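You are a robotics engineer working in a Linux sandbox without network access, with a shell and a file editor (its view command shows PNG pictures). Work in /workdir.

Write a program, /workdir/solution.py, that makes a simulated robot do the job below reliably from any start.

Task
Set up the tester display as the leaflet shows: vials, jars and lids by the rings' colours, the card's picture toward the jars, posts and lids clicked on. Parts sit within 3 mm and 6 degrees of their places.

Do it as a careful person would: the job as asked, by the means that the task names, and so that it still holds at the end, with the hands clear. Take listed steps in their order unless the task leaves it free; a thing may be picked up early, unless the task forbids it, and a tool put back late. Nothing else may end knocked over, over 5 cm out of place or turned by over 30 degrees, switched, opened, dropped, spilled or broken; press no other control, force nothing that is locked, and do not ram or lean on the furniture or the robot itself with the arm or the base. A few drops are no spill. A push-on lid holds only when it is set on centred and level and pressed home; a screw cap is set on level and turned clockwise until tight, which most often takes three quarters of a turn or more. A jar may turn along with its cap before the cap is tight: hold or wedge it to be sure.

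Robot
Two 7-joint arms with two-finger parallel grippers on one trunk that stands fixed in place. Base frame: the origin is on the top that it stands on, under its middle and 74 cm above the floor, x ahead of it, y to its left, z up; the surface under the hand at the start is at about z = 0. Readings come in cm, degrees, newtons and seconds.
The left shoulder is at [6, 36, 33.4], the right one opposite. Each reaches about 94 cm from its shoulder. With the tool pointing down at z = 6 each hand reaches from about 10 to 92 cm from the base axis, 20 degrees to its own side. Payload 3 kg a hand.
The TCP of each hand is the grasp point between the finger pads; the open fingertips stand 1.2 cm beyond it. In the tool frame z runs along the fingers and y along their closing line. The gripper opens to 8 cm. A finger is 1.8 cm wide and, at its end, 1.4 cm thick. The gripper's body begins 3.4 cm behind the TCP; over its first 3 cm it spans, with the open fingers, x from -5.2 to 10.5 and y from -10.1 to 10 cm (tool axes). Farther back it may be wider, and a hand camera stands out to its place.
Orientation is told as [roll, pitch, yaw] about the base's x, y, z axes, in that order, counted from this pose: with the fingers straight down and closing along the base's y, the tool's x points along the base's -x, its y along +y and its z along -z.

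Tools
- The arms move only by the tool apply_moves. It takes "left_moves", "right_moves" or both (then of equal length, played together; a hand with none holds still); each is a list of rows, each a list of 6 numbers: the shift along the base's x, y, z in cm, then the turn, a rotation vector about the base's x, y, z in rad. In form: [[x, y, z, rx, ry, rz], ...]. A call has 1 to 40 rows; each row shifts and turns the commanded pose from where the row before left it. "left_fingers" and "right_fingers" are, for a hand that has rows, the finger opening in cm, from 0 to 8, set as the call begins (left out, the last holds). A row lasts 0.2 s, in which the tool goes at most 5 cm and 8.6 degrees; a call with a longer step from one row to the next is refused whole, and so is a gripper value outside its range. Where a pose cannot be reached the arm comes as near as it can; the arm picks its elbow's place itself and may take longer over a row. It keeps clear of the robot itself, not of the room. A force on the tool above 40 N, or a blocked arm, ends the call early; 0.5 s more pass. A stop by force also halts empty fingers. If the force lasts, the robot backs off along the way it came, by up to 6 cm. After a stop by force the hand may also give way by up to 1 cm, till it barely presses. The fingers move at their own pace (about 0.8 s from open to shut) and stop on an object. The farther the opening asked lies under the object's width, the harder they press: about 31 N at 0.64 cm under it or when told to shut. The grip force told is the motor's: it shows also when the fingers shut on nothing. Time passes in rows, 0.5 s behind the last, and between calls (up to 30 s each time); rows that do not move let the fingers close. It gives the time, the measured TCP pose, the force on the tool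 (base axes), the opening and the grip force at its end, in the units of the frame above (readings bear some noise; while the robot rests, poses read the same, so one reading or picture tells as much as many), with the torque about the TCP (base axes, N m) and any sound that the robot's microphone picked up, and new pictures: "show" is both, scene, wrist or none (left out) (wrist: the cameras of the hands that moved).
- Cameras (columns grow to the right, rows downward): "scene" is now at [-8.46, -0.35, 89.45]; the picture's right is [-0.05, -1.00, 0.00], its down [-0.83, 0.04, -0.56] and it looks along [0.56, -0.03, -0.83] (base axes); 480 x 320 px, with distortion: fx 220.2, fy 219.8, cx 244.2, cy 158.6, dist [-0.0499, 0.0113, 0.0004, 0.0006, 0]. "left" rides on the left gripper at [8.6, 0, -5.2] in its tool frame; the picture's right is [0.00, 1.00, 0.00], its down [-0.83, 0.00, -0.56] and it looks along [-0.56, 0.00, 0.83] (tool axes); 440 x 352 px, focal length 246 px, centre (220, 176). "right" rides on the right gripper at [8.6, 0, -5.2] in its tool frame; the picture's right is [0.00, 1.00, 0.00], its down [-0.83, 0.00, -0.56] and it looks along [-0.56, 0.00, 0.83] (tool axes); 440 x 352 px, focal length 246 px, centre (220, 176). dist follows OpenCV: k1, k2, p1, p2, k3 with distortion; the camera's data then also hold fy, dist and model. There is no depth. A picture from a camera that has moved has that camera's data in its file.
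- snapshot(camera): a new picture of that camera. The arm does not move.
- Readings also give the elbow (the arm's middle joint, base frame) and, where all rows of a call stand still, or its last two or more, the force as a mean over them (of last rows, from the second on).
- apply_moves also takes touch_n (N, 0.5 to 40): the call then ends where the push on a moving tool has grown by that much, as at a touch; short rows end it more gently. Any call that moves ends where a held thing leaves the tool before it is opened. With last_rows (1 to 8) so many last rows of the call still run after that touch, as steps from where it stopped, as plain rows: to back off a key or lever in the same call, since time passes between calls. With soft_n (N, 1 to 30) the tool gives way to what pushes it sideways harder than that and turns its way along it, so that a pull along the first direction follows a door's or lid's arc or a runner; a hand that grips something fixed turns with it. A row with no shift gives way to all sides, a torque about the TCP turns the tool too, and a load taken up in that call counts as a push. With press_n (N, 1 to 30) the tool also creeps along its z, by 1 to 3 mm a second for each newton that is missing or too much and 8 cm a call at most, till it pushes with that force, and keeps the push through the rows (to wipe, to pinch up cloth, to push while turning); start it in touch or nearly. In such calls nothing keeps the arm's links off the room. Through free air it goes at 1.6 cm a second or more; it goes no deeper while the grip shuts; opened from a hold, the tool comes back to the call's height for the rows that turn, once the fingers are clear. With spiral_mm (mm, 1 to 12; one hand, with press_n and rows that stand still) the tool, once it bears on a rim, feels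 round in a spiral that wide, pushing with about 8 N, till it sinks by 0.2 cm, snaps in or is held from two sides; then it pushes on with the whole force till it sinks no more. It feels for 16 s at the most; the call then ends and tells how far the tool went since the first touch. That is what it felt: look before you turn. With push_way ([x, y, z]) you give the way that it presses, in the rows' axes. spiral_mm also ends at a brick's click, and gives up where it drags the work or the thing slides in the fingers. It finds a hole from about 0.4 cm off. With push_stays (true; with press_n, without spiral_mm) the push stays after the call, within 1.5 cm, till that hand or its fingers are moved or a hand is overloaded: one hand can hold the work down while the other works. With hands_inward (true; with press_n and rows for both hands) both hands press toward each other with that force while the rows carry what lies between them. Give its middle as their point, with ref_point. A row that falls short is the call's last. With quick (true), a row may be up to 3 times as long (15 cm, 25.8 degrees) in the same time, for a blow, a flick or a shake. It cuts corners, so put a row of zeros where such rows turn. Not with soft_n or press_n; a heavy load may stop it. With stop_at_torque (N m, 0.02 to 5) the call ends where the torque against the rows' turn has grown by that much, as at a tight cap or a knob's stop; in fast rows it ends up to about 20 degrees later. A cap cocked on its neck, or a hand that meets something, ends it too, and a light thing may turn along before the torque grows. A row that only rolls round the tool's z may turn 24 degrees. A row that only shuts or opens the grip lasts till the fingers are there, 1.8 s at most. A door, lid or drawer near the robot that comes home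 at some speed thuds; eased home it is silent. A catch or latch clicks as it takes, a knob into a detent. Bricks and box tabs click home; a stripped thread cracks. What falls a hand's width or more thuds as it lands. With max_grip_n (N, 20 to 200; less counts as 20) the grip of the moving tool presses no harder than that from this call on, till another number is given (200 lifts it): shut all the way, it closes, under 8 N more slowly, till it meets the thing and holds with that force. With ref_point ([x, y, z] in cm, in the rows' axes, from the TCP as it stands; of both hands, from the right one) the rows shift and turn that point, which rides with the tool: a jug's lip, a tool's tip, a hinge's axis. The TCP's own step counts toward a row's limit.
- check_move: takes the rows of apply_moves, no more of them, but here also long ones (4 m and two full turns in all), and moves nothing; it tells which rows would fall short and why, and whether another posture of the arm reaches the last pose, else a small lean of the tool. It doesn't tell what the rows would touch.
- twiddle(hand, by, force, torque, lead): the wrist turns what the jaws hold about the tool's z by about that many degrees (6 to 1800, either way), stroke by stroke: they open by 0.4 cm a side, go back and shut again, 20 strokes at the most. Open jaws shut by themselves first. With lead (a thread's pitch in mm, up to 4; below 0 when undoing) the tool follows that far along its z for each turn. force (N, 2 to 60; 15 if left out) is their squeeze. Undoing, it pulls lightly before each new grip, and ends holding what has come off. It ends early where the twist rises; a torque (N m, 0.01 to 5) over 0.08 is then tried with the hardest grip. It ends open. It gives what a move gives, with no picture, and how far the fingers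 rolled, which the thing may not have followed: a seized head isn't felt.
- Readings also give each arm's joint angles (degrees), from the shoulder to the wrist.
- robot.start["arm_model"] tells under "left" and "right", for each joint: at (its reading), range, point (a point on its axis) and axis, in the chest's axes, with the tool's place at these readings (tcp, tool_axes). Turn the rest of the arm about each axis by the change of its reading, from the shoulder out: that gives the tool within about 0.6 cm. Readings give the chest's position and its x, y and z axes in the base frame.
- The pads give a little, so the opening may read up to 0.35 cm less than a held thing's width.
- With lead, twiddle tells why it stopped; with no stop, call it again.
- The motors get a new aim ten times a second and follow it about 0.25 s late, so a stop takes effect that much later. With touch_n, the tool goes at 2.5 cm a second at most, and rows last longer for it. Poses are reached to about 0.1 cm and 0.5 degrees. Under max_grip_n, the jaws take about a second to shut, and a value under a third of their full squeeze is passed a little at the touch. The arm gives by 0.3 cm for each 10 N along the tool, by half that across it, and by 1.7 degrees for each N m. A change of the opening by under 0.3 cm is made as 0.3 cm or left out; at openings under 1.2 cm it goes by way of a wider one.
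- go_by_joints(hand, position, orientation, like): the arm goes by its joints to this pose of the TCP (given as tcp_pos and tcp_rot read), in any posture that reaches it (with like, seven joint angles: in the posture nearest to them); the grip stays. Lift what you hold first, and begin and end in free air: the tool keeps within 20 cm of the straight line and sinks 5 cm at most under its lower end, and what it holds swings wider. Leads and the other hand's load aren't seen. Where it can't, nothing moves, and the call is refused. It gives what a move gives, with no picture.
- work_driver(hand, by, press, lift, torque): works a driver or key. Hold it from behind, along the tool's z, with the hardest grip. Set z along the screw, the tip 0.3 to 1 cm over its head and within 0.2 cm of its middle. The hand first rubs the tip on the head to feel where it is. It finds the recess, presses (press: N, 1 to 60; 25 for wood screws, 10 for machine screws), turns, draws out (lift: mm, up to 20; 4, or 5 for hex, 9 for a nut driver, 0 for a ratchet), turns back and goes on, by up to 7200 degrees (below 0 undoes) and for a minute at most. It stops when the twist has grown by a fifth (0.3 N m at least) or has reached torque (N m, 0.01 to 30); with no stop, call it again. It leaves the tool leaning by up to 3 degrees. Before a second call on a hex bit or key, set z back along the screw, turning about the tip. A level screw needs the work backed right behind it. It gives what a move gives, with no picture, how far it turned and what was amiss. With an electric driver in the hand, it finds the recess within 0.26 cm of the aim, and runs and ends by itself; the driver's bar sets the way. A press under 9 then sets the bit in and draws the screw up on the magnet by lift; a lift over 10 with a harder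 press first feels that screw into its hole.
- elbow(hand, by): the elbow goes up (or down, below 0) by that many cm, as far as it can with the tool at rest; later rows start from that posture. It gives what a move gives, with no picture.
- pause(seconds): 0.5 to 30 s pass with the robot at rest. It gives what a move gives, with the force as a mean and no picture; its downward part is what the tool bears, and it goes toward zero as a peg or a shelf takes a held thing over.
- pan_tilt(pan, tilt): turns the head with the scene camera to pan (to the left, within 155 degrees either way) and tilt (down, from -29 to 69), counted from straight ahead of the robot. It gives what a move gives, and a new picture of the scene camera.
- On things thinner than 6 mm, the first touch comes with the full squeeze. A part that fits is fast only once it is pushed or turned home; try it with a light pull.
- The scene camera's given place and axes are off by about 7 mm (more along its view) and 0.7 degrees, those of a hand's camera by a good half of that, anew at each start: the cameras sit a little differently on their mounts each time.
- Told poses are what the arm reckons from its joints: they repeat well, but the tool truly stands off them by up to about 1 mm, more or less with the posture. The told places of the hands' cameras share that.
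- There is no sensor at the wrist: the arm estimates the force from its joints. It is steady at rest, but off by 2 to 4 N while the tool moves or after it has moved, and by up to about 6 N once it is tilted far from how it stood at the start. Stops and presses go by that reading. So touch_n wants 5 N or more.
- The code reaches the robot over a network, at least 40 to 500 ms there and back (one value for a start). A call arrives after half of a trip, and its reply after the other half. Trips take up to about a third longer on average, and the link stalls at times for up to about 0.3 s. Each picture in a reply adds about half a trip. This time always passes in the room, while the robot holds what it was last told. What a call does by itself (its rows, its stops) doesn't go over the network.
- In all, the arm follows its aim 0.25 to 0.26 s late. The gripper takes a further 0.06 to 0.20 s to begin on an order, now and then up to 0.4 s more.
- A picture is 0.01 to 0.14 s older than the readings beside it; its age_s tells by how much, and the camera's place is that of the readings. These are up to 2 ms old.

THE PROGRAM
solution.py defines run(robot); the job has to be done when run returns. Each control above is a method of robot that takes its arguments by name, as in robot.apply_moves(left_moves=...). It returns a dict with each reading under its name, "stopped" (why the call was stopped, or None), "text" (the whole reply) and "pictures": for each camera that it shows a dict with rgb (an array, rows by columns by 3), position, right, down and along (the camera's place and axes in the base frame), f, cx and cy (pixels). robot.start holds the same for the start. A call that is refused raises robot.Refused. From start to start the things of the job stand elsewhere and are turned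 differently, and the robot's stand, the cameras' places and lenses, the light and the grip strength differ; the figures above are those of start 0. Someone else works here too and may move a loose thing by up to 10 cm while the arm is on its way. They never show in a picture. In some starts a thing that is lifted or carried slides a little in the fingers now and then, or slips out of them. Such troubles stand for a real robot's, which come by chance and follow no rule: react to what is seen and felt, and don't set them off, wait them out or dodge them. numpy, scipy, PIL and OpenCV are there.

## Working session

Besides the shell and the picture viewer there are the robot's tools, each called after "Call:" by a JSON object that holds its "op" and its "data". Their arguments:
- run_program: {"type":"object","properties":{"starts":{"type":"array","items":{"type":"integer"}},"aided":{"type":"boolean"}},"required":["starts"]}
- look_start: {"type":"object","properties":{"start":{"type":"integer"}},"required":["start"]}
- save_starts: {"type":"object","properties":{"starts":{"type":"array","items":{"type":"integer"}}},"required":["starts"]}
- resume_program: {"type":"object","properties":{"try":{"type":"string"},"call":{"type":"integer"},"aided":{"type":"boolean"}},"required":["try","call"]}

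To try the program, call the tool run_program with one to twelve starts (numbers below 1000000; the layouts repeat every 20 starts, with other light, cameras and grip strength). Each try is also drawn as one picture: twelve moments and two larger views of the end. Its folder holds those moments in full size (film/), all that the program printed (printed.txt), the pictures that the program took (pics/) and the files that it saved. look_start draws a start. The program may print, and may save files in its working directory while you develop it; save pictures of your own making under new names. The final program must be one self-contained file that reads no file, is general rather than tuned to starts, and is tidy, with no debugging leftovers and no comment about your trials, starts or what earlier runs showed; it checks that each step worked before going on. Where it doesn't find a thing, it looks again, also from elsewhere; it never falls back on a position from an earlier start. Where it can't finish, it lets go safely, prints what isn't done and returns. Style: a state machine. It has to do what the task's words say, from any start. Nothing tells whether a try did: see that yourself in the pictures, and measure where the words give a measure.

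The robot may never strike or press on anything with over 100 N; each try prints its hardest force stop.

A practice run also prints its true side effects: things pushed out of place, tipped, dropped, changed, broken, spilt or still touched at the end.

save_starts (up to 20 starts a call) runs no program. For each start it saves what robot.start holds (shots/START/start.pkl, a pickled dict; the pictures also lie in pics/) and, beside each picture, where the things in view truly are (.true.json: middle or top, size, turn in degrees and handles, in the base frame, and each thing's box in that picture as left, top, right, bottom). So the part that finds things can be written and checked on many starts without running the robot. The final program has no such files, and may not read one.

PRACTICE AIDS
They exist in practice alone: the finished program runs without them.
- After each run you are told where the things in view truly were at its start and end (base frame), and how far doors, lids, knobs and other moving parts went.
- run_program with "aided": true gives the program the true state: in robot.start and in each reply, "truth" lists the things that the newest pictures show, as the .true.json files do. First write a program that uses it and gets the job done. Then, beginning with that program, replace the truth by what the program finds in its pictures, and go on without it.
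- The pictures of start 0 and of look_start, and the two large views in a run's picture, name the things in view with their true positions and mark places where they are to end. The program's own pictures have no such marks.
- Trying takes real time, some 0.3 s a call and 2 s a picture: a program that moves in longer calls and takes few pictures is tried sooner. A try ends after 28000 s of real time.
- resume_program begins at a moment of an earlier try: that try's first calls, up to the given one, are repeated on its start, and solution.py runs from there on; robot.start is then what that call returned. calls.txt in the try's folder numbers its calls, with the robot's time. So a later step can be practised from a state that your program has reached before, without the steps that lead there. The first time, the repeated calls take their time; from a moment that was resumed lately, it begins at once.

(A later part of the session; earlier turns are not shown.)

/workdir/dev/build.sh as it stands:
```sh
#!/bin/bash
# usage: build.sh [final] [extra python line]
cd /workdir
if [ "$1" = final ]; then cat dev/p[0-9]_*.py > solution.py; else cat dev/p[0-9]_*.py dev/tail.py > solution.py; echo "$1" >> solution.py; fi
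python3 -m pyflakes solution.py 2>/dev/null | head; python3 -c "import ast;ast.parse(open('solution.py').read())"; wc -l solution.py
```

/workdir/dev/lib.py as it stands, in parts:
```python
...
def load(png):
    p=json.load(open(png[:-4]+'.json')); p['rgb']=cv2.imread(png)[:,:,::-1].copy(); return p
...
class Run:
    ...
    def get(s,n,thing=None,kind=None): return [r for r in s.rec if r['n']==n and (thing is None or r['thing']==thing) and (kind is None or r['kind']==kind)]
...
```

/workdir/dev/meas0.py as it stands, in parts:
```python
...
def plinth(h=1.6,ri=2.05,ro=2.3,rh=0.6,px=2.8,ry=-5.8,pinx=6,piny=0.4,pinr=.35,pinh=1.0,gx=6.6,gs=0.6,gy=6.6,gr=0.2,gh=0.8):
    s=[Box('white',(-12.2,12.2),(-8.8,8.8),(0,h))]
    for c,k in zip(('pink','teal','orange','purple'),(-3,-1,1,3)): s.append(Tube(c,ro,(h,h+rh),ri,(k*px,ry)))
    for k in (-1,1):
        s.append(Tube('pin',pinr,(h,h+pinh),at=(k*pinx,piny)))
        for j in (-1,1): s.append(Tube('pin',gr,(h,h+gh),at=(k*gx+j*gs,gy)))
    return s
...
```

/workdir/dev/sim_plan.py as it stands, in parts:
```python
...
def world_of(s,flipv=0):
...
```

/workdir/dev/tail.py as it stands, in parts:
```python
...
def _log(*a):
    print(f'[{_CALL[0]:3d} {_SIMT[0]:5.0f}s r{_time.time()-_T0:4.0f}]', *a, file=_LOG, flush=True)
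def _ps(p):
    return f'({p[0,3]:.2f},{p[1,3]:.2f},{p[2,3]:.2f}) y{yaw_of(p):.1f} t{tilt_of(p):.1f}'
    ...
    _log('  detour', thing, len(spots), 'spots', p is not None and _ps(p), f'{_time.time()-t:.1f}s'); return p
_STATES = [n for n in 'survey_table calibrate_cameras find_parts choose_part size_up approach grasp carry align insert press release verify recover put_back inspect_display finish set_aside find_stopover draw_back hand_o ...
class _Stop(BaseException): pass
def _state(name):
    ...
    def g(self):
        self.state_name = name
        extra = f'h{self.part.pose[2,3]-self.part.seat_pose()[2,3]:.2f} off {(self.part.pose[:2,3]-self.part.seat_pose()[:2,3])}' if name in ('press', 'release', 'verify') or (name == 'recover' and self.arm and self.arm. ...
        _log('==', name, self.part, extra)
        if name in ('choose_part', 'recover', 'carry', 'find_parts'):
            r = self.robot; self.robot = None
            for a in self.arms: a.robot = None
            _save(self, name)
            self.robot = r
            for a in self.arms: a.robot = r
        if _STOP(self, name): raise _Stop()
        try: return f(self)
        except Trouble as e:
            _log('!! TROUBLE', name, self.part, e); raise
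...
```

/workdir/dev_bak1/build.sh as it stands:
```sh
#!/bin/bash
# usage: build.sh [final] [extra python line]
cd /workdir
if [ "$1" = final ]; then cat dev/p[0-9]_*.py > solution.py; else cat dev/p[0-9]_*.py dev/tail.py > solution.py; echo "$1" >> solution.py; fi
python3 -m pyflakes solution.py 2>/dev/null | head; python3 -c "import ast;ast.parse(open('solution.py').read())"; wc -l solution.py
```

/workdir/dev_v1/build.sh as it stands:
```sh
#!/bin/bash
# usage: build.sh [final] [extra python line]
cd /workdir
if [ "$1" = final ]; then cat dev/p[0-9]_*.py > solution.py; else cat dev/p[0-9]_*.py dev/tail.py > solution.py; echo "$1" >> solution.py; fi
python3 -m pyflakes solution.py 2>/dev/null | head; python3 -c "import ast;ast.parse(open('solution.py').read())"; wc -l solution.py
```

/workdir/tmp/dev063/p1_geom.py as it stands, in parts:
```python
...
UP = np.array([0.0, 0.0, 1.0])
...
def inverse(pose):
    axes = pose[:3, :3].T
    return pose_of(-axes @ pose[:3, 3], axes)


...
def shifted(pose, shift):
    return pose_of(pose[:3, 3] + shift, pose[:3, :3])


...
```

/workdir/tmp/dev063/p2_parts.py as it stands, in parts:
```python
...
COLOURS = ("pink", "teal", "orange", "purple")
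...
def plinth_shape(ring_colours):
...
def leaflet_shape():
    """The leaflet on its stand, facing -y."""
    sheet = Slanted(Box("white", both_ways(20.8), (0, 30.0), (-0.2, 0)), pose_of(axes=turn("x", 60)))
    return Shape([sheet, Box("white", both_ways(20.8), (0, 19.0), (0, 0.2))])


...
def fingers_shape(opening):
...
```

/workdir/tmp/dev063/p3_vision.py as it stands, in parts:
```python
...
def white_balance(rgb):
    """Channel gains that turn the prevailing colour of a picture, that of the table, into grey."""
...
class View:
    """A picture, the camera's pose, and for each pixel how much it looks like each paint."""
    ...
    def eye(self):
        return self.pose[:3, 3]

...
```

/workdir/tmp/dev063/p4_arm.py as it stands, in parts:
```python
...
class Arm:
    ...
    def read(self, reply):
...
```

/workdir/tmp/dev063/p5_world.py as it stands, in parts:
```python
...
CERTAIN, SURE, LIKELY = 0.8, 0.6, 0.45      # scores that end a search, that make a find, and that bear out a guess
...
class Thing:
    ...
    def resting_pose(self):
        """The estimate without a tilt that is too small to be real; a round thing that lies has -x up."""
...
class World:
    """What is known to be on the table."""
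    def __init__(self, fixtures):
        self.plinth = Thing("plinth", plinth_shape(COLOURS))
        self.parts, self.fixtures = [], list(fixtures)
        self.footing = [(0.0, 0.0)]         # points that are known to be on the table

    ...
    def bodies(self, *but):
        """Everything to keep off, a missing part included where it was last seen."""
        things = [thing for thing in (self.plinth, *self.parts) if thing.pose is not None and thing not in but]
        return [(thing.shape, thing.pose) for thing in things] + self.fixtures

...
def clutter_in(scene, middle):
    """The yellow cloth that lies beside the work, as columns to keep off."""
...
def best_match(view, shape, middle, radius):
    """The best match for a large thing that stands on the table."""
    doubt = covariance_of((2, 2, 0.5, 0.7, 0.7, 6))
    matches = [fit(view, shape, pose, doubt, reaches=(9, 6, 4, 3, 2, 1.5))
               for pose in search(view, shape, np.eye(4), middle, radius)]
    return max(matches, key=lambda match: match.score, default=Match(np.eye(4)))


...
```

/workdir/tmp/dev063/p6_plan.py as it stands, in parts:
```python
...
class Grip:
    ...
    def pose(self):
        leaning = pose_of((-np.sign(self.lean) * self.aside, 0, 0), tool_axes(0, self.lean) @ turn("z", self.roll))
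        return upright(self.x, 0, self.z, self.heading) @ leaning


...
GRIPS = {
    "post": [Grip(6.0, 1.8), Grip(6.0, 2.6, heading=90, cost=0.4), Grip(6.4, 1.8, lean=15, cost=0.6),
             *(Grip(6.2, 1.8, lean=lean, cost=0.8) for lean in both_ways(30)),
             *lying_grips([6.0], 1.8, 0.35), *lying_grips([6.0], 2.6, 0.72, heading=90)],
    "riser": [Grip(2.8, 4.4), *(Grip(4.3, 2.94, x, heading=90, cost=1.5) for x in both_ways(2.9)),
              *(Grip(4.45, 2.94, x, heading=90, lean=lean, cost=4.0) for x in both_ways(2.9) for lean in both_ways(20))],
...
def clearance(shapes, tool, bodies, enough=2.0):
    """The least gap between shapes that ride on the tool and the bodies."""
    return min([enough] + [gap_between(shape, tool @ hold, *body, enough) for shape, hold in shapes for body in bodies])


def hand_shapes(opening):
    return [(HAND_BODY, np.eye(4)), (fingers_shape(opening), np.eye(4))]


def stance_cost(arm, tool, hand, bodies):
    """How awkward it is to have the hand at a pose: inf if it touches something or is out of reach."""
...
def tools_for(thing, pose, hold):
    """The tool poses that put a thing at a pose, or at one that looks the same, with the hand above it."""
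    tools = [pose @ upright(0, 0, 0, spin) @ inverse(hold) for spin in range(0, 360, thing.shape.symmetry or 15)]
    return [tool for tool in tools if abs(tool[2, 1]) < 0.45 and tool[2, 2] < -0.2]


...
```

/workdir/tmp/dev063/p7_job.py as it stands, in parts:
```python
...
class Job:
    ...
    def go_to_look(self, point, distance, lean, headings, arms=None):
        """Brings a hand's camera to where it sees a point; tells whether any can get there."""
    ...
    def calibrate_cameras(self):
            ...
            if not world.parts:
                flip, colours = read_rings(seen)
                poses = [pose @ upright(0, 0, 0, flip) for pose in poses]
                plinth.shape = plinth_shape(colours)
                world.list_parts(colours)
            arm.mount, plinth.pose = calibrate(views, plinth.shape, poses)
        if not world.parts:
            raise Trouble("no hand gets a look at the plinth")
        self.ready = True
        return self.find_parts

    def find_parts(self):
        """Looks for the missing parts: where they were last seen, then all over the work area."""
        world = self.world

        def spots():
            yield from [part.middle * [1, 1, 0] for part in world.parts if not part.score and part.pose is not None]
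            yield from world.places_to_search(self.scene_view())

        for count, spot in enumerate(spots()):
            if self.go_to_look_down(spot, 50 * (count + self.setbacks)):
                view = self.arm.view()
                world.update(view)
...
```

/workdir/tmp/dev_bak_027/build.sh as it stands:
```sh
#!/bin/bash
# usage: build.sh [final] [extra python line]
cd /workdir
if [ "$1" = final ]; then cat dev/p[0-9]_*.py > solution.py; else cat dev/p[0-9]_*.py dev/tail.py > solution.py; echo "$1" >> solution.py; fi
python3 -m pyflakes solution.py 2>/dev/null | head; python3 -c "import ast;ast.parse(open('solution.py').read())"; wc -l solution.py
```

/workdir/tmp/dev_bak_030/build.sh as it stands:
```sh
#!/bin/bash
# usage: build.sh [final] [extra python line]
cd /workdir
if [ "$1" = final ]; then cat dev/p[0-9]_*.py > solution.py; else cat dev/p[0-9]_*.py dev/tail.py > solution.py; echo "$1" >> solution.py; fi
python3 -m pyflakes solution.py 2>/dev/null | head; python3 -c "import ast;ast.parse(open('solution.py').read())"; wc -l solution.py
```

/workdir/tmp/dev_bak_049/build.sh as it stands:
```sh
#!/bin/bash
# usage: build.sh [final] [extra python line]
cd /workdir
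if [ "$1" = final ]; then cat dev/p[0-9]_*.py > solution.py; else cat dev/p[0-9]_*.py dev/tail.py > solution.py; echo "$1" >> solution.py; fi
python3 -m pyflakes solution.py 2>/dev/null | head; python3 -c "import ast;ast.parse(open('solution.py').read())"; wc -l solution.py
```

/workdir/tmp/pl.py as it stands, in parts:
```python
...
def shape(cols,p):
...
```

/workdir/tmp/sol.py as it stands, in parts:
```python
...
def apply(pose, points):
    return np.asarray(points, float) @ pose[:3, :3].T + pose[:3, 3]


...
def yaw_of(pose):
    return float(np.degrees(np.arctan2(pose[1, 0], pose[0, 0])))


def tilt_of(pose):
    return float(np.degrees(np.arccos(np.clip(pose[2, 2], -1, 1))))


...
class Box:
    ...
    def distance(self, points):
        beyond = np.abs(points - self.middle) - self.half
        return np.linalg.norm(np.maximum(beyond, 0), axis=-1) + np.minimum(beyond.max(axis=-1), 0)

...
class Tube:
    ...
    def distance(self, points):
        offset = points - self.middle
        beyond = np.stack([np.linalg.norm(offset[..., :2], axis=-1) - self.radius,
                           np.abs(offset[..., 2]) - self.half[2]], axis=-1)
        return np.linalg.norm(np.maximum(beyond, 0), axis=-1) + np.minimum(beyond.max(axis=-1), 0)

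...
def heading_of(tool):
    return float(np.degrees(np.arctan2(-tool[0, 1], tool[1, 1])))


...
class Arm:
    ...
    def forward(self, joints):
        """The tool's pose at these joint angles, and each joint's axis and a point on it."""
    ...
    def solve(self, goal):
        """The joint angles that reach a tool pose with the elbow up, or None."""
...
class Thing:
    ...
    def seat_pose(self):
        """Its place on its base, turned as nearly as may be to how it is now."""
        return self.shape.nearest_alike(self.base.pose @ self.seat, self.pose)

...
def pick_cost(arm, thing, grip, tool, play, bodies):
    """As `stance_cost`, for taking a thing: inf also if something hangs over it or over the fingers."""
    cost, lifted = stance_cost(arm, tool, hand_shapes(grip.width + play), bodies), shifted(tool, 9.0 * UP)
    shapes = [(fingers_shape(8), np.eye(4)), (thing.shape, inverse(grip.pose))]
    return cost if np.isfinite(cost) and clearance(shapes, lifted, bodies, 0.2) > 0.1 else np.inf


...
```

View /workdir/runs/063_start149/film.png

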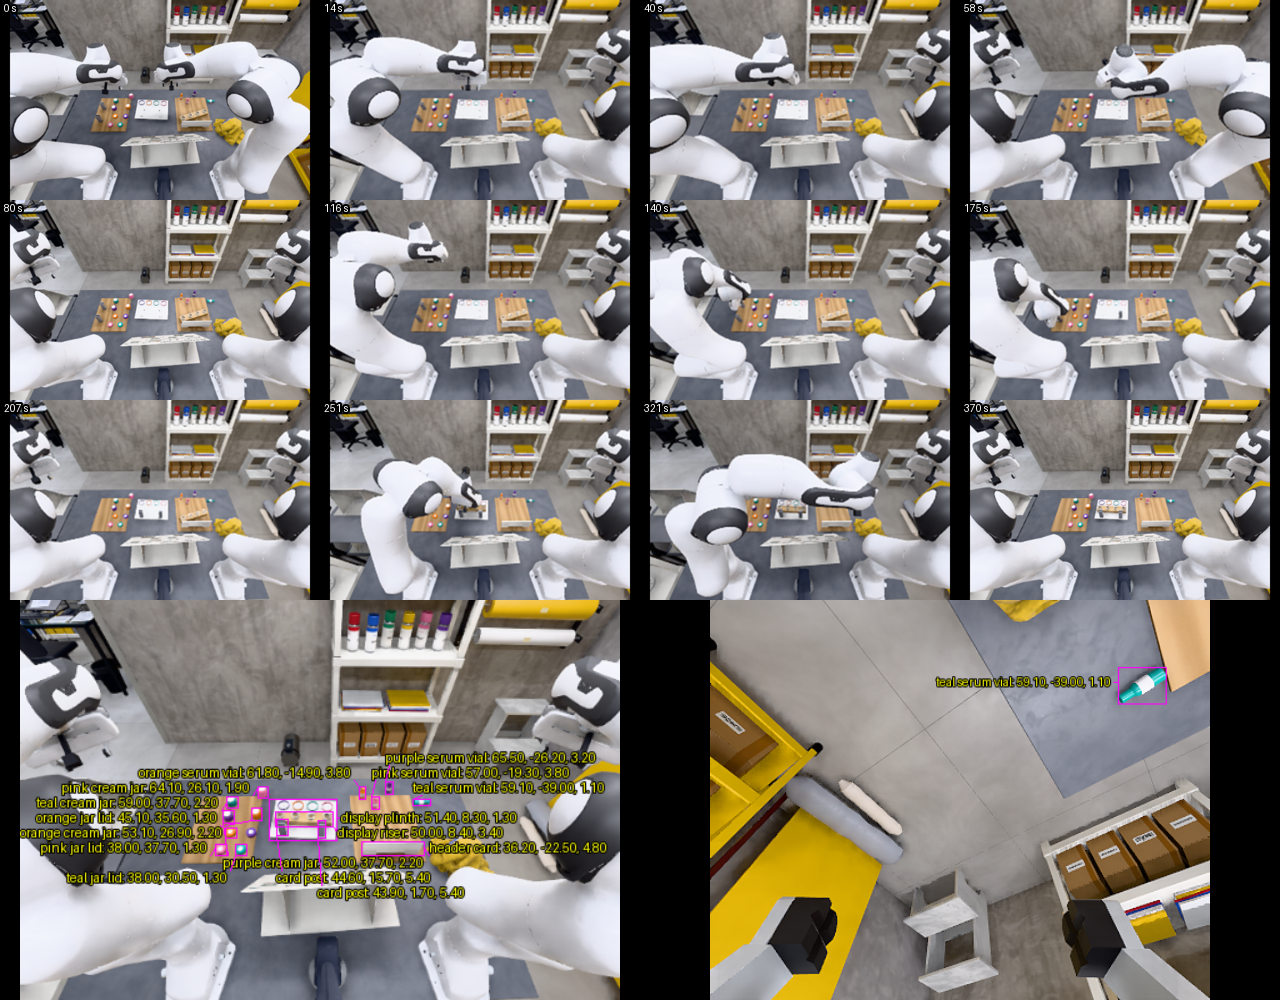

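```bash
cd /workdir/dev; (python3 sim_plan.py 0 1 2 3 4 5 6 7 8 9 > ../tmp/sp_a.txt 2>&1 &) ; python3 sim_plan.py 10 11 12 13 14 15 16 17 18 19 > ../tmp/sp_b.txt 2>&1; sleep 5; cat ../tmp/sp_a.txt ../tmp/sp_b.txt
cat > s_card.py <<'EOF'
from sim_plan import *
for s in range(20):
    W,arms,scene,stand=world_of(s)
    for p in W.parts:
        if p.kind in('post','riser'): p.placed=True; p.pose=p.base.pose@p.seat
    c=[p for p in W.parts if p.kind=='card'][0]; bodies=W.bodies(c); out=[]
    for g in GRIPS['card']:
        for tool in tools_for(c,c.resting_pose(),inverse(g.pose)):
            lifted=shifted(tool,9*UP)
            out.append((g.heading,[round(float(stance_cost(a,tool,hand_shapes(1.7),bodies)),1) for a in arms],
              'fing %.2f'%clearance([(fingers_shape(8),np.eye(4))],lifted,bodies,4), 'card %.2f'%clearance([(c.shape,inverse(g.pose))],lifted,bodies,4),
              'hand %.2f'%clearance(hand_shapes(1.7),tool,bodies,4)))
    print(s,c.middle,out)
EOF
python3 s_card.py
```

```text
0 st0.94 pL0.7 pR1.3 rR0.7 cL2.0 vR4.7/48 vR0.9 vR0.9 vR0.9 jL2.2 jL2.3 jL2.4 jL2.4 lR2.0 lL2.1 lR2.3 30s
1 st0.94 pL0.7 pR1.5 rR0.6 cL0.9 vR0.9 vR1.6 vR1.7 vR2.1 jL2.2 jL2.3 jL2.3 jL2.6 lL2.0 lR2.2 lL2.5 36s
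2 st0.94 pL0.6 pL1.2 rR2.2 cL1.5 vR3.1/-70 vR0.9 vR0.9 vR1.2 jL2.1 jL2.2 jL2.2 jL2.3 lR2.1 lL2.1 lR2.4 30s
3 st0.95 pL0.7 pR1.1 rR0.7 cL1.0 vL1.2 vR1.4 vR1.5 vR2.4/-38 jL2.2 jL2.3 jL2.3 jL2.6 lL2.0 lL2.2 lR2.2 37s
4 st0.95 pL0.7 pR1.1 rR0.8 cL1.4 vR2.7/-70 vR1.0 vL2.1 vR2.3/-38 jL2.2 jL2.3 jL2.4 jL2.4 lL1.9 lR2.1 lL2.3 43s
5 st0.93 pL0.7 pL1.0 rR2.0 cL0.9 vL0.9 vR1.1 vL1.3 vL1.4 jL2.2 jL2.3 jL2.3 jL2.4 lL2.1 lR2.5 lL2.5 31s
6 st0.96 pL0.7 pL1.1 rR2.3 cL0.8 vL1.0 vR0.9 vL1.1 vR2.0 jL2.2 jL2.3 jL2.2 jL2.5 lL2.0 lR2.2 lL2.5 37s
7 st0.93 pL0.6 pR1.3 rR2.7 cL1.0 vR1.2 vL1.3 vL1.4 vR2.4 jL2.2 jL2.2 jL2.3 jL2.4 lL2.1 lR2.2 lL2.3 38s
8 st0.96 pL0.7 pR1.1 rR2.2 cL0.9 vR4.2/48 vR0.9 vR0.9 vR1.0 jL2.2 jL2.3 jL2.3 jL2.3 lL1.9 lR2.1 lR2.3 29s
10 st0.94 pL0.7 pR1.3 rR2.2 cL2.1 vR0.8 vR0.9 vR1.0 vR1.0 jL2.2 jL2.3 jL2.4 jL2.4 lR2.1 lL2.1 lR2.3 28s
11 st0.96 pL0.7 pR1.0 rR2.5 cL1.2 vR1.0 vR1.1 vR1.4 vR1.8 jL2.1 jL2.3 jL2.3 jL2.4 lL1.9 lR2.1 lR2.1 31s
12 st0.94 pL0.7 pR1.4 rR0.9 cL0.9 vR1.0 vL1.0 vR1.5 vR1.6 jL2.2 jL2.2 jL2.3 jL2.3 lL1.9 lR2.1 lR2.1 29s
13 st0.92 pL0.7 pR1.3 rR2.4 cL1.1 vR2.1/48 vR0.8 vR0.9 vR1.1 jL2.4 jR2.5 jR2.6 jL3.8 lR2.0 lR2.2 lR2.2 32s
14 st0.93 pL0.6 pR1.3 rR2.2 cL0.9 vR0.8 vR0.8 vR0.9 vR1.3 jL2.2 jL2.3 jL2.3 jL2.5 lL1.9 lR2.1 lR2.3 26s
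15 st0.93 pL0.7 pL1.1 rR2.2 cL0.8 vR1.1 vR1.1 vL1.4 vR1.6 jL2.2 jL2.2 jL2.3 jL2.5 lL2.0 lL2.5 lR2.6 32s
16 st0.93 pL0.7 pR1.1 rR2.3 cL1.0 vL1.0 vR1.4 vR1.9/-38 vR2.2/-38 jL2.2 jL2.2 jL2.3 jL2.4 lL2.0 lR2.2 lL2.4 45s
17 st0.92 pL0.7 pL1.6 rR1.9 cL1.1 vR2.2/48 vR0.9 vR0.9 vR1.3 jL2.5 jL2.8 jL2.8 jR3.6 lR2.0 lR2.2 lR2.3 32s
18 st0.98 pR1.6/30 [post NONE [11. 19.  5.] t0] rR0.9 cR0.9 vR0.9 vR1.0 vR1.2 vR1.3 jR2.3 jR2.3 jR2.4 jR2.5 lR1.9 lR2.1 lR2.8 31s
19 st0.94 pL0.7 pR1.1 rR2.5 cL1.2 vR2.8/-70 vR1.2 vR1.3 vR1.8 jL2.2 jL2.2 jL2.3 jL2.5 lL1.9 lR2.1 lL2.3 34s
0 [ 36.2 -32.5   4.8] [(0.0, [0.8, inf], 'fing 4.00', 'card 4.00', 'hand 4.00'), (180, [0.0, inf], 'fing 4.00', 'card 4.00', 'hand 4.00')]
1 [ 36.2 -32.5   4.8] [(0.0, [0.8, inf], 'fing 4.00', 'card 2.60', 'hand 4.00'), (180, [0.0, inf], 'fing 4.00', 'card 2.60', 'hand 4.00')]
2 [ 36.2 -27.5   4.8] [(0.0, [1.0, inf], 'fing 4.00', 'card 4.00', 'hand 4.00'), (180, [0.0, inf], 'fing 4.00', 'card 4.00', 'hand 4.00')]
3 [ 35.8 -35.    4.8] [(0.0, [0.8, inf], 'fing 4.00', 'card 4.00', 'hand 4.00'), (180, [0.0, inf], 'fing 4.00', 'card 4.00', 'hand 4.00')]
4 [ 35.8 -38.    4.8] [(0.0, [0.6, inf], 'fing 4.00', 'card 2.60', 'hand 4.00'), (180, [0.4, inf], 'fing 4.00', 'card 2.60', 'hand 4.00')]
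5 [ 36.2 -22.5   4.8] [(0.0, [inf, inf], 'fing 4.00', 'card 4.00', 'hand 2.62'), (180, [0.0, inf], 'fing 4.00', 'card 4.00', 'hand 2.62')]
6 [ 36.2 -22.5   4.8] [(0.0, [inf, inf], 'fing 4.00', 'card 2.60', 'hand 4.00'), (180, [0.0, inf], 'fing 4.00', 'card 2.60', 'hand 4.00')]
7 [ 36.2 -32.5   4.8] [(0.0, [0.8, inf], 'fing 4.00', 'card 2.60', 'hand 4.00'), (180, [0.0, inf], 'fing 4.00', 'card 2.60', 'hand 4.00')]
8 [ 36.2 -32.5   4.8] [(0.0, [0.8, inf], 'fing 4.00', 'card 4.00', 'hand 4.00'), (180, [0.0, inf], 'fing 4.00', 'card 4.00', 'hand 4.00')]
9 [ 36.2 -22.5   4.8] [(0.0, [inf, inf], 'fing 4.00', 'card 4.00', 'hand 0.78'), (180, [0.4, inf], 'fing 4.00', 'card 4.00', 'hand 0.78')]
10 [ 35.7 -31.5   4.8] [(0.0, [1.0, inf], 'fing 4.00', 'card 2.65', 'hand 4.00'), (180, [0.0, inf], 'fing 4.00', 'card 2.65', 'hand 4.00')]
11 [ 36.2 -37.5   4.8] [(0.0, [0.7, inf], 'fing 4.00', 'card 4.00', 'hand 4.00'), (180, [0.3, inf], 'fing 4.00', 'card 4.00', 'hand 4.00')]
12 [ 35.8 -33.1   4.8] [(0.0, [0.8, inf], 'fing 4.00', 'card 2.60', 'hand 4.00'), (180, [0.0, inf], 'fing 4.00', 'card 2.60', 'hand 4.00')]
13 [ 36.2 -32.5   4.8] [(0.0, [0.8, inf], 'fing 4.00', 'card 4.00', 'hand 4.00'), (180, [0.0, inf], 'fing 4.00', 'card 4.00', 'hand 4.00')]
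14 [ 36.  -32.    4.8] [(0.0, [0.8, inf], 'fing 4.00', 'card 4.00', 'hand 4.00'), (180, [0.0, inf], 'fing 4.00', 'card 4.00', 'hand 4.00')]
15 [ 36.8 -20.6   4.8] [(0.0, [inf, inf], 'fing 4.00', 'card 4.00', 'hand 3.71'), (180, [0.0, inf], 'fing 4.00', 'card 4.00', 'hand 3.71')]
16 [ 36.2 -32.5   4.8] [(0.0, [0.8, inf], 'fing 4.00', 'card 4.00', 'hand 4.00'), (180, [0.0, inf], 'fing 4.00', 'card 4.00', 'hand 4.00')]
17 [ 36.2 -27.5   4.8] [(0.0, [1.0, inf], 'fing 4.00', 'card 4.00', 'hand 2.19'), (180, [0.0, inf], 'fing 4.00', 'card 4.00', 'hand 2.19')]
18 [ 55.7 -32.7   4.8] [(0.0, [inf, 0.0], 'fing 4.00', 'card 2.60', 'hand 1.94'), (180, [inf, 0.0], 'fing 4.00', 'card 2.60', 'hand 1.94')]
19 [ 36.2 -37.5   4.8] [(0.0, [0.7, inf], 'fing 4.00', 'card 4.00', 'hand 4.00'), (180, [0.3, inf], 'fing 4.00', 'card 4.00', 'hand 4.00')]
```

```bash
cd /workdir/dev; ./build.sh "_STOP = lambda job, name: name == 'recover' and job.part and job.part.kind == 'card' or (name == 'choose_part' and job.world.parts[3].placed)"; cat ../tmp/sp_a.txt | tail -1
```

```text
2399 solution.py
9 st0.94 pL0.7 pL1.1 rL2.6 cL1.2 vR2.3/48 vR0.8 vR0.9 vR1.0 jL2.2 jL2.2 jL2.3 jL2.4 lL1.9 lR2.2 lL2.5 28s
```

Call:
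{"op": "run_program", "data": {"starts": [149,158]}}

```text
start 149: the program ran to its end; ended at 270 s after 145 calls; force stops 0; side effects: none; picture: runs/064_start149/film.png
truly, at the start (base frame, cm): display plinth middle [51.3, 8.3, 1.3], turned 87.0 degrees; display riser middle [44.5, -22.5, 2.6], turned -71.0 degrees; header card middle [36.2, -22.5, 4.8], turned 90.0 degrees; pink serum vial middle [57.0, -19.3, 3.8], turned -134.0 degrees; pink cream jar middle [64.1, 26.1, 1.9], turned -37.0 degrees; teal serum vial middle [59.1, -39.0, 1.1], turned 3.0 degrees; teal cream jar middle [59.0, 37.7, 2.2], turned 90.0 degrees; orange serum vial middle [61.8, -14.9, 3.8], turned -94.0 degrees; orange cream jar middle [53.1, 26.9, 2.2], turned 50.0 degrees; purple serum vial middle [65.5, -26.2, 3.2], turned 147.0 degrees; purple cream jar middle [52.0, 37.7, 2.2], turned 90.0 degrees; card post middle [41.0, 45.5, 4.6], turned 90.0 degrees; card post middle [52.0, 45.5, 4.6], turned 90.0 degrees; pink jar lid middle [38.0, 37.7, 1.3], turned 90.0 degrees; teal jar lid middle [38.0, 30.5, 1.3], turned 90.0 degrees; orange jar lid middle [45.1, 35.6, 1.3], turned -13.0 degrees
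truly, at the end (base frame, cm): display plinth middle [51.4, 8.4, 1.3], turned 87.0 degrees; display riser middle [50.0, 8.4, 3.4], turned -93.0 degrees; header card middle [36.2, -22.5, 4.8], turned 90.0 degrees; pink cream jar middle [64.1, 26.1, 1.9], turned -37.0 degrees; teal serum vial middle [59.1, -39.0, 1.1], turned 3.0 degrees; card post middle [44.7, 15.7, 5.4], turned 87.0 degrees; card post middle [43.9, 1.7, 5.4], turned 87.0 degrees; display board middle [48.0, -22.5, 1.1], turned 90.0 degrees; printed yellow t-shirt middle [32.9, -46.3, 3.2], its own corners (two of the hem, then the upper outer ends) [[32.5, -38.4, 0.1], [33.3, -45.6, 0.1], [23.1, -51.2, 0.1], [40.6, -40.8, 0.1]], the middle of its top edge [30.7, -54.7, 0.5], 20% lying open; display leaflet middle [20.4, -0.6, 13.3], turned 94.0 degrees
post: set
post: set
riser: set
approach (card): no grip is free and in reach
stopped early
calls 145 pics 34 sim 270s real 315s

start 158: the program ran to its end; ended at 328 s after 151 calls; force stops 0; side effects: none; picture: runs/064_start158/film.png
truly, at the start (base frame, cm): display plinth middle [47.1, 5.9, 1.3], turned -48.0 degrees; display riser middle [58.6, -18.2, 2.6], turned 111.0 degrees; header card middle [55.7, -32.7, 4.8], turned 135.0 degrees; pink serum vial middle [70.0, -14.6, 3.8], turned 102.0 degrees; pink cream jar middle [34.8, 23.2, 2.2], turned 122.0 degrees; teal serum vial middle [83.1, -19.6, 3.2], turned 59.0 degrees; teal cream jar middle [33.8, 34.6, 1.6], turned -66.0 degrees; orange serum vial middle [64.8, -10.3, 3.8], turned 155.0 degrees; orange cream jar middle [29.3, 15.9, 2.2], turned 135.0 degrees; purple serum vial middle [81.0, -14.7, 3.2], turned 34.0 degrees; purple cream jar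 middle [22.4, 20.7, 2.2], turned 40.0 degrees; card post middle [11.0, 18.7, 4.6], turned 135.0 degrees; card post middle [18.7, 26.5, 4.6], turned 135.0 degrees; pink jar lid middle [14.4, 11.1, 1.3], turned 135.0 degrees; teal jar lid middle [19.4, 6.0, 1.3], turned 135.0 degrees; orange jar lid middle [19.3, 16.1, 1.3], turned 135.0 degrees
truly, at the end (base frame, cm): display plinth middle [47.1, 6.0, 1.3], turned -47.0 degrees; display riser middle [48.2, 6.9, 3.4], turned -47.0 degrees; header card middle [55.7, -32.7, 4.8], turned 135.0 degrees; pink serum vial middle [70.0, -14.6, 3.8], turned 102.0 degrees; pink cream jar middle [34.8, 23.2, 2.2], turned 122.0 degrees; teal serum vial middle [83.1, -19.6, 3.2], turned 59.0 degrees; teal cream jar middle [33.8, 34.6, 1.6], turned -66.0 degrees; orange serum vial middle [64.8, -10.3, 3.8], turned 155.0 degrees; orange cream jar middle [29.3, 15.9, 2.2], turned 135.0 degrees; purple serum vial middle [81.0, -14.7, 3.2], turned 34.0 degrees; purple cream jar middle [22.4, 20.7, 2.2], turned 40.0 degrees; card post middle [57.1, 5.6, 5.4], turned 133.0 degrees; card post middle [47.6, 15.9, 5.4], turned 133.0 degrees; pink jar lid middle [14.4, 11.1, 1.3], turned 135.0 degrees; teal jar lid middle [19.4, 6.0, 1.3], turned 135.0 degrees; orange jar lid middle [19.3, 16.1, 1.3], turned 135.0 degrees
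post: set
post: set
riser: set
approach (card): no grip is free and in reach
stopped early
calls 151 pics 34 sim 327s real 425s
```

```bash
cd /workdir/dev; cat > s_card2.py <<'EOF'
from lib import *
import sol
class U(pickle.Unpickler):
    def persistent_load(self,k): return {} if k=='dict' else getattr(sol,k)
for r in sys.argv[1:]:
    job,name,call,pic=U(open(sorted(glob.glob(f'/workdir/runs/{r}/state_*.pkl'))[-1],'rb')).load()
    W=job.world; c=W.parts[3]; print(r,name,c.middle,yaw_of(c.pose),tilt_of(c.pose))
    names={id(t.pose):str(t) for t in (W.plinth,*W.parts)}
    for s,p in W.fixtures[3:]: print('  fixture',s.radius.round(1),p[:3,3],round(yaw_of(p),1),round(tilt_of(p),1))
    bodies=W.bodies(c)
    for g in GRIPS['card']:
        for what,pose in (('pick',c.resting_pose()),('place',c.seat_pose())):
            for tool in tools_for(c,pose,inverse(g.pose)):
                hand=hand_shapes(1.0)
                gaps=[(round(clearance(hand,tool,[b],4),2),names.get(id(b[1]),'fix%.0f'%b[0].radius)) for b in bodies]
                fore=[]
                for a in job.arms:
                    js=[a.solve(shifted(tool,l*UP)) for l in (0,8)]
                    if any(j is None for j in js): fore.append(None); continue
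                    e,w=a.forward(js[0])[2][[3,5]]; f=np.linspace(e,w,6)
                    fore.append(min((round(float(s.distance(apply(inverse(p),f))-7.5),2),round(float(s.radius))) for s,p in bodies if s.radius>15))
                print('  ',g.heading,what,round(heading_of(tool)),sorted(gaps)[:2],'forearm',fore,[round(float(pick_cost(a,c,g,tool,0.6,bodies) if what=='pick' else stance_cost(a,tool,hand,bodies)),2) for a in job.arms])
EOF
python3 s_card2.py 064_start149 064_start158; grep -h "card" ../runs/064_start158/log.txt | tail -12 | cut -c1-200
```

```text
064_start149 recover [ 36.21 -22.49   4.84] 89.84945698737087 0.15589386298070138
  fixture 5.5 [ 30. -40.   0.] 0.0 0.0
  fixture 5.5 [ 35. -50.   0.] 0.0 0.0
  fixture 5.5 [ 35. -45.   0.] 0.0 0.0
  fixture 5.5 [ 35. -40.   0.] 0.0 0.0
  fixture 26.3 [29.92 -0.48  2.01] 94.0 0.2
   0.0 pick 90 [(np.float64(0.04), 'fix26'), (4, 'fix27')] forearm [None, (-1.27, 27)] [inf, inf]
   0.0 place 87 [(4, 'fix26'), (4, 'fix27')] forearm [None, (10.43, 27)] [inf, 0.0]
   180 pick -90 [(np.float64(0.04), 'fix26'), (4, 'fix27')] forearm [(6.9, 26), (-1.26, 27)] [inf, inf]
   180 place -93 [(4, 'fix26'), (4, 'fix27')] forearm [(6.38, 27), None] [0.0, inf]
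064_start158 recover [ 55.7  -32.62   4.82] 134.942819775359 0.04476223162858936
  fixture 5.5 [ 65. -55.   0.] 0.0 0.0
  fixture 5.5 [ 65. -50.   0.] 0.0 0.0
  fixture 5.5 [ 65. -45.   0.] 0.0 0.0
  fixture 5.5 [ 65. -40.   0.] 0.0 0.0
  fixture 5.5 [ 70. -50.   0.] 0.0 0.0
  fixture 5.5 [ 70. -45.   0.] 0.0 0.0
  fixture 5.5 [ 70. -40.   0.] 0.0 0.0
  fixture 26.3 [ 37.56 -21.88   1.5 ] 138.8 0.5
   0.0 pick 135 [(np.float64(-0.31), 'fix26'), (4, 'fix27')] forearm [None, (4.1, 26)] [inf, inf]
   0.0 place -47 [(4, 'fix26'), (4, 'fix27')] forearm [(9.09, 27), (9.92, 27)] [0.0, 0.0]
   180 pick -45 [(np.float64(-0.31), 'fix26'), (4, 'fix27')] forearm [None, (4.1, 26)] [inf, inf]
   180 place 133 [(4, 'fix26'), (4, 'fix27')] forearm [(9.08, 27), (9.92, 27)] [0.5, 0.0]
[ 43    88s r  85]   find 11 card q0.94 v0.94 (55.69,-32.69,0.61) y-44.9 t0.0
[147   320s r 419]   plan card (55.67,-32.78,0.62) y-45.1 t0.2 None 0.1s
[147   320s r 419] == size_up card 
[151   327s r 425]   find 34 card q0.94 v0.95 (55.70,-32.62,0.62) y134.9 t0.0
[151   327s r 425] == approach card 
[151   327s r 425]   plan card (55.70,-32.62,0.62) y134.9 t0.0 None 0.1s
[151   327s r 425] !! TROUBLE approach card no grip is free and in reach
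[151   327s r 425] == recover card 
[151   327s r 425] END card False 0.94 (array([ 55.7 , -32.62,   4.82]), '(55.70,-32.62,0.62) y134.9 t0.0')
```

```bash
cd /workdir/dev; ls ../runs/063_start149/pics | head -30 | tr '\n' ' '; python3 - <<'EOF'
import json,glob
for s in range(20):
    for f in glob.glob(f'/workdir/shots/{s}/pics/*.true.json'):
        L=[t for t in json.load(open(f))['things'] if 'leaflet' in t['name']]
        if L: print(s,f[-18:],L[0]); break
    else: print(s,'none')
EOF
grep -l "leaflet" ../runs/*/*.txt ../runs/*/*.json 2>/dev/null | head; ls ../runs/063_start149
```

```text
000_left.json 000_left.png 000_right.json 000_right.png 000_scene.json 000_scene.png 006_scene.json 006_scene.png 010_left.json 010_left.png 015_left.json 015_left.png 020_left.json 020_left.png 025_left.json 025_left.png 032_right.json 032_right.png 037_right.json 037_right.png 042_right.json 042_right.png 047_right.json 047_right.png 051_scene.json 051_scene.png 054_left.json 054_left.png 060_right.json 060_right.png 0 none
1 none
2 none
3 none
4 none
5 none
6 none
7 none
8 none
9 none
10 none
11 none
12 none
13 none
14 none
15 none
16 none
17 none
18 none
19 none
../runs/010_start0/log.txt
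../runs/010_start0/printed.txt
../runs/010_start16/log.txt
../runs/010_start16/printed.txt
../runs/010_start18/log.txt
../runs/010_start18/printed.txt
calls.txt
film
film.png
pics
printed.txt
solution.py
```

```bash
cd /workdir/dev; grep -h -o "leaflet.\{0,260\}" ../runs/010_start*/printed.txt | sort -u | head -8; grep -h "leaflet" ../runs/010_start*/log.txt | cut -c1-250 | sort -u | head -5
cat > s_leaf.py <<'EOF'
from lib import *
res={}
for d in sorted(glob.glob('/workdir/runs/0[45][2489]_start*')+glob.glob('/workdir/runs/055_start*')+glob.glob('/workdir/runs/063_start*')):
    s=int(d.split('start')[1])
    if s%20 not in map(int,sys.argv[1:]): continue
    fs=sorted(glob.glob(d+'/pics/*_scene.png'))
    if len(fs)<2: continue
    p=load(fs[1]); rgb=p['rgb']
    scene=View(p, white_balance(rgb[len(rgb) // 3:, rgb.shape[1] // 4:-rgb.shape[1] // 4]))
    m=best_match(scene,leaflet_shape(),(25,0),45)
    print(s%20,s,m.pose[:3,3],round(yaw_of(m.pose),1),round(tilt_of(m.pose),1),'score %.2f'%m.score,flush=True)
EOF
(python3 s_leaf.py 0 1 2 3 4 5 6 7 8 9 > ../tmp/lf_a.txt &); python3 s_leaf.py 10 11 12 13 14 15 16 17 18 19 > ../tmp/lf_b.txt; sleep 8; sort -n ../tmp/lf_a.txt ../tmp/lf_b.txt
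```

```text
leaflet, stand.pose)] * (stand.score > SURE)
    fixtures += clutter_in(scene, found.pose[:2, 3]) + [(leaflet, stand.pose)] * (stand.score > SURE)
0 100 [28.27 -0.66  2.25] 90.6 0.3 score 0.91
0 120 [30.16  1.98  1.27] 90.7 0.6 score 0.91
0 140 [28.38 -0.7   0.98] 90.6 0.2 score 0.94
1 101 [29.99 -1.53  2.81] 94.1 0.6 score 0.92
1 121 [30.07 -2.27  0.95] 93.6 0.5 score 0.94
1 141 [29.31 -2.    1.71] 93.8 0.8 score 0.93
2 102 [27.59  6.57  1.06] 85.3 0.5 score 0.96
2 122 [30.03  6.65  0.58] 85.2 0.2 score 0.96
2 142 [29.44  8.69  2.13] 84.9 1.0 score 0.92
3 103 [30.96 -5.96  1.26] 88.0 0.8 score 0.90
3 123 [30.87 -5.85  2.  ] 87.4 0.4 score 0.91
3 143 [28.34 -5.81  1.33] 87.3 0.8 score 0.94
3 143 [28.34 -5.81  1.34] 87.3 0.8 score 0.94
3 143 [28.34 -5.81  1.37] 87.3 0.8 score 0.95
4 104 [27.41  2.79  0.45] 94.6 0.5 score 0.96
4 124 [29.56  3.52  0.  ] 93.8 0.3 score 0.92
4 144 [29.57  3.03  1.14] 93.6 0.9 score 0.94
5 105 [27.85  0.37  0.5 ] 92.8 0.2 score 0.94
5 125 [29.41  2.22  2.33] 93.0 0.8 score 0.89
5 145 [27.84  1.43  2.55] 92.6 0.3 score 0.93
6 106 [29.82  7.3   1.51] 87.9 0.8 score 0.96
6 126 [28.87  8.05  1.83] 88.5 0.4 score 0.94
6 146 [29.83  8.9   1.22] 87.9 0.4 score 0.96
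7 107 [28.21  4.04  1.38] 85.2 0.7 score 0.94
7 127 [29.68  4.92  1.87] 85.6 1.0 score 0.95
7 147 [27.15  5.3  -0.14] 85.5 0.5 score 0.93
8 108 [28.26  5.8   0.33] 93.8 0.4 score 0.97
8 128 [29.02  5.52  1.82] 94.1 0.6 score 0.96
8 148 [28.92  6.68  1.06] 93.8 0.4 score 0.95
9 109 [28.6  -0.57  0.89] 93.9 0.2 score 0.92
9 129 [30.37 -0.47  0.51] 94.3 0.4 score 0.94
9 149 [29.92 -0.48  2.01] 94.0 0.2 score 0.92
10 110 [27.39 -3.27  1.05] 87.8 0.7 score 0.94
10 130 [27.35 -4.04  1.54] 87.5 0.3 score 0.94
10 150 [29.5  -2.69  0.17] 88.7 0.3 score 0.92
11 111 [31.76  5.    1.76] 91.3 1.1 score 0.96
11 131 [31.11  6.48  1.26] 90.8 0.4 score 0.94
11 151 [30.12  6.43  1.29] 92.4 0.2 score 0.96
12 112 [30.63  2.79  1.22] 89.8 0.6 score 0.95
12 132 [30.27  2.91  1.06] 89.5 0.6 score 0.96
12 152 [28.78  2.14  0.73] 89.3 0.3 score 0.95
13 113 [30.66 -2.16  1.27] 91.8 0.9 score 0.93
13 133 [29.49  0.76  1.48] 92.3 0.0 score 0.93
13 153 [31.68 -0.6   1.11] 92.3 0.8 score 0.96
14 114 [27.57  0.46  1.14] 94.8 0.3 score 0.91
14 134 [27.31  1.7   1.7 ] 95.2 0.4 score 0.90
14 154 [29.25  0.61  1.36] 95.1 0.5 score 0.94
15 115 [29.24  4.11  1.37] 88.2 0.4 score 0.94
15 135 [28.76  4.28  1.63] 87.4 0.4 score 0.94
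15 155 [28.68  6.53  1.56] 88.9 0.3 score 0.96
16 116 [28.73 -1.39  0.84] 87.8 0.5 score 0.98
16 136 [26.63 -1.3   1.22] 88.2 0.6 score 0.95
16 156 [29.52  0.35  0.88] 87.5 0.4 score 0.93
17 117 [28.88 -9.96  0.3 ] 88.9 0.2 score 0.93
17 137 [27.85 -7.97  1.79] 88.4 0.4 score 0.93
17 157 [27.2  -7.36  1.41] 88.8 0.5 score 0.92
18 118 [ 35.47 -25.66   1.34] 137.4 0.4 score 0.92
18 138 [ 37.51 -23.89   1.88] 138.8 0.5 score 0.95
18 158 [ 37.57 -21.88   1.49] 138.8 0.5 score 0.87
19 119 [28.07 -9.13  2.83] 92.8 0.5 score 0.88
19 139 [29.23 -9.42  0.84] 92.1 0.7 score 0.90
19 159 [29.78 -8.01  2.  ] 92.3 0.9 score 0.89
```

```bash
cd /workdir/dev; python3 - <<'EOF'
def sub(p, old, new):
    s=open(p).read(); assert s.count(old)==1, (p, old, s.count(old)); open(p,'w').write(s.replace(old,new))
sub('p5_world.py','''        self.plinth = Thing("plinth", plinth_shape(COLOURS))
''','''        self.plinth, self.leaflet = Thing("plinth", plinth_shape(COLOURS)), Thing("leaflet", leaflet_shape())
''')
sub('p5_world.py','''for thing in (self.plinth, *self.parts) if thing.pose is not None and thing not in but]''',
 '''for thing in (self.plinth, self.leaflet, *self.parts) if thing.pose is not None and thing not in but]''')
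sub('p7_job.py','''        fixtures += clutter_in(scene, found.pose[:2, 3])
        if stand.score > SURE:
            fixtures.append((leaflet, stand.pose))
        self.world = World(fixtures)
        self.world.plinth.pose, self.world.plinth.score = found.pose, found.score
''','''        self.world = World(fixtures + clutter_in(scene, found.pose[:2, 3]))
        self.world.plinth.pose, self.world.plinth.score = found.pose, found.score
        self.world.leaflet.pose = stand.pose if stand.score > SURE else None
''')
sub('p7_job.py','''        self.ready = True
        return self.find_parts
''','''        self.ready = True
        return self.find_parts if world.leaflet.pose is None else self.measure_leaflet

    def measure_leaflet(self):
        """The hands pass close by the leaflet, which the head's camera places only roughly."""
        leaflet = self.world.leaflet
        for side in (0, 30, -30):
            headings = [(abs(off) / 30, yaw_of(leaflet.pose) + 90 + side + off) for off in range(-45, 46, 15)]
            if self.go_to_look(leaflet.middle, 42, 10, headings):
                view = self.arm.view()
                match = best_match(view, leaflet.shape, leaflet.pose[:3, 3], 5.0)
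                _log('  leaflet', view.n, _ps(leaflet.pose), '->', _ps(match.pose), match.quality, match.in_view, match.score)
        return self.find_parts
''')
s=open('tail.py').read(); s=s.replace("'survey_table calibrate_cameras find_parts","'survey_table calibrate_cameras measure_leaflet find_parts").replace("if name in ('choose_part', 'recover', 'carry', 'find_parts'):","if name in ('choose_part', 'recover', 'carry', 'find_parts', 'measure_leaflet'):"); open('tail.py','w').write(s)
EOF
./build.sh "_STOP = lambda job, name: name == 'find_parts'"
```

```text
2408 solution.py
```

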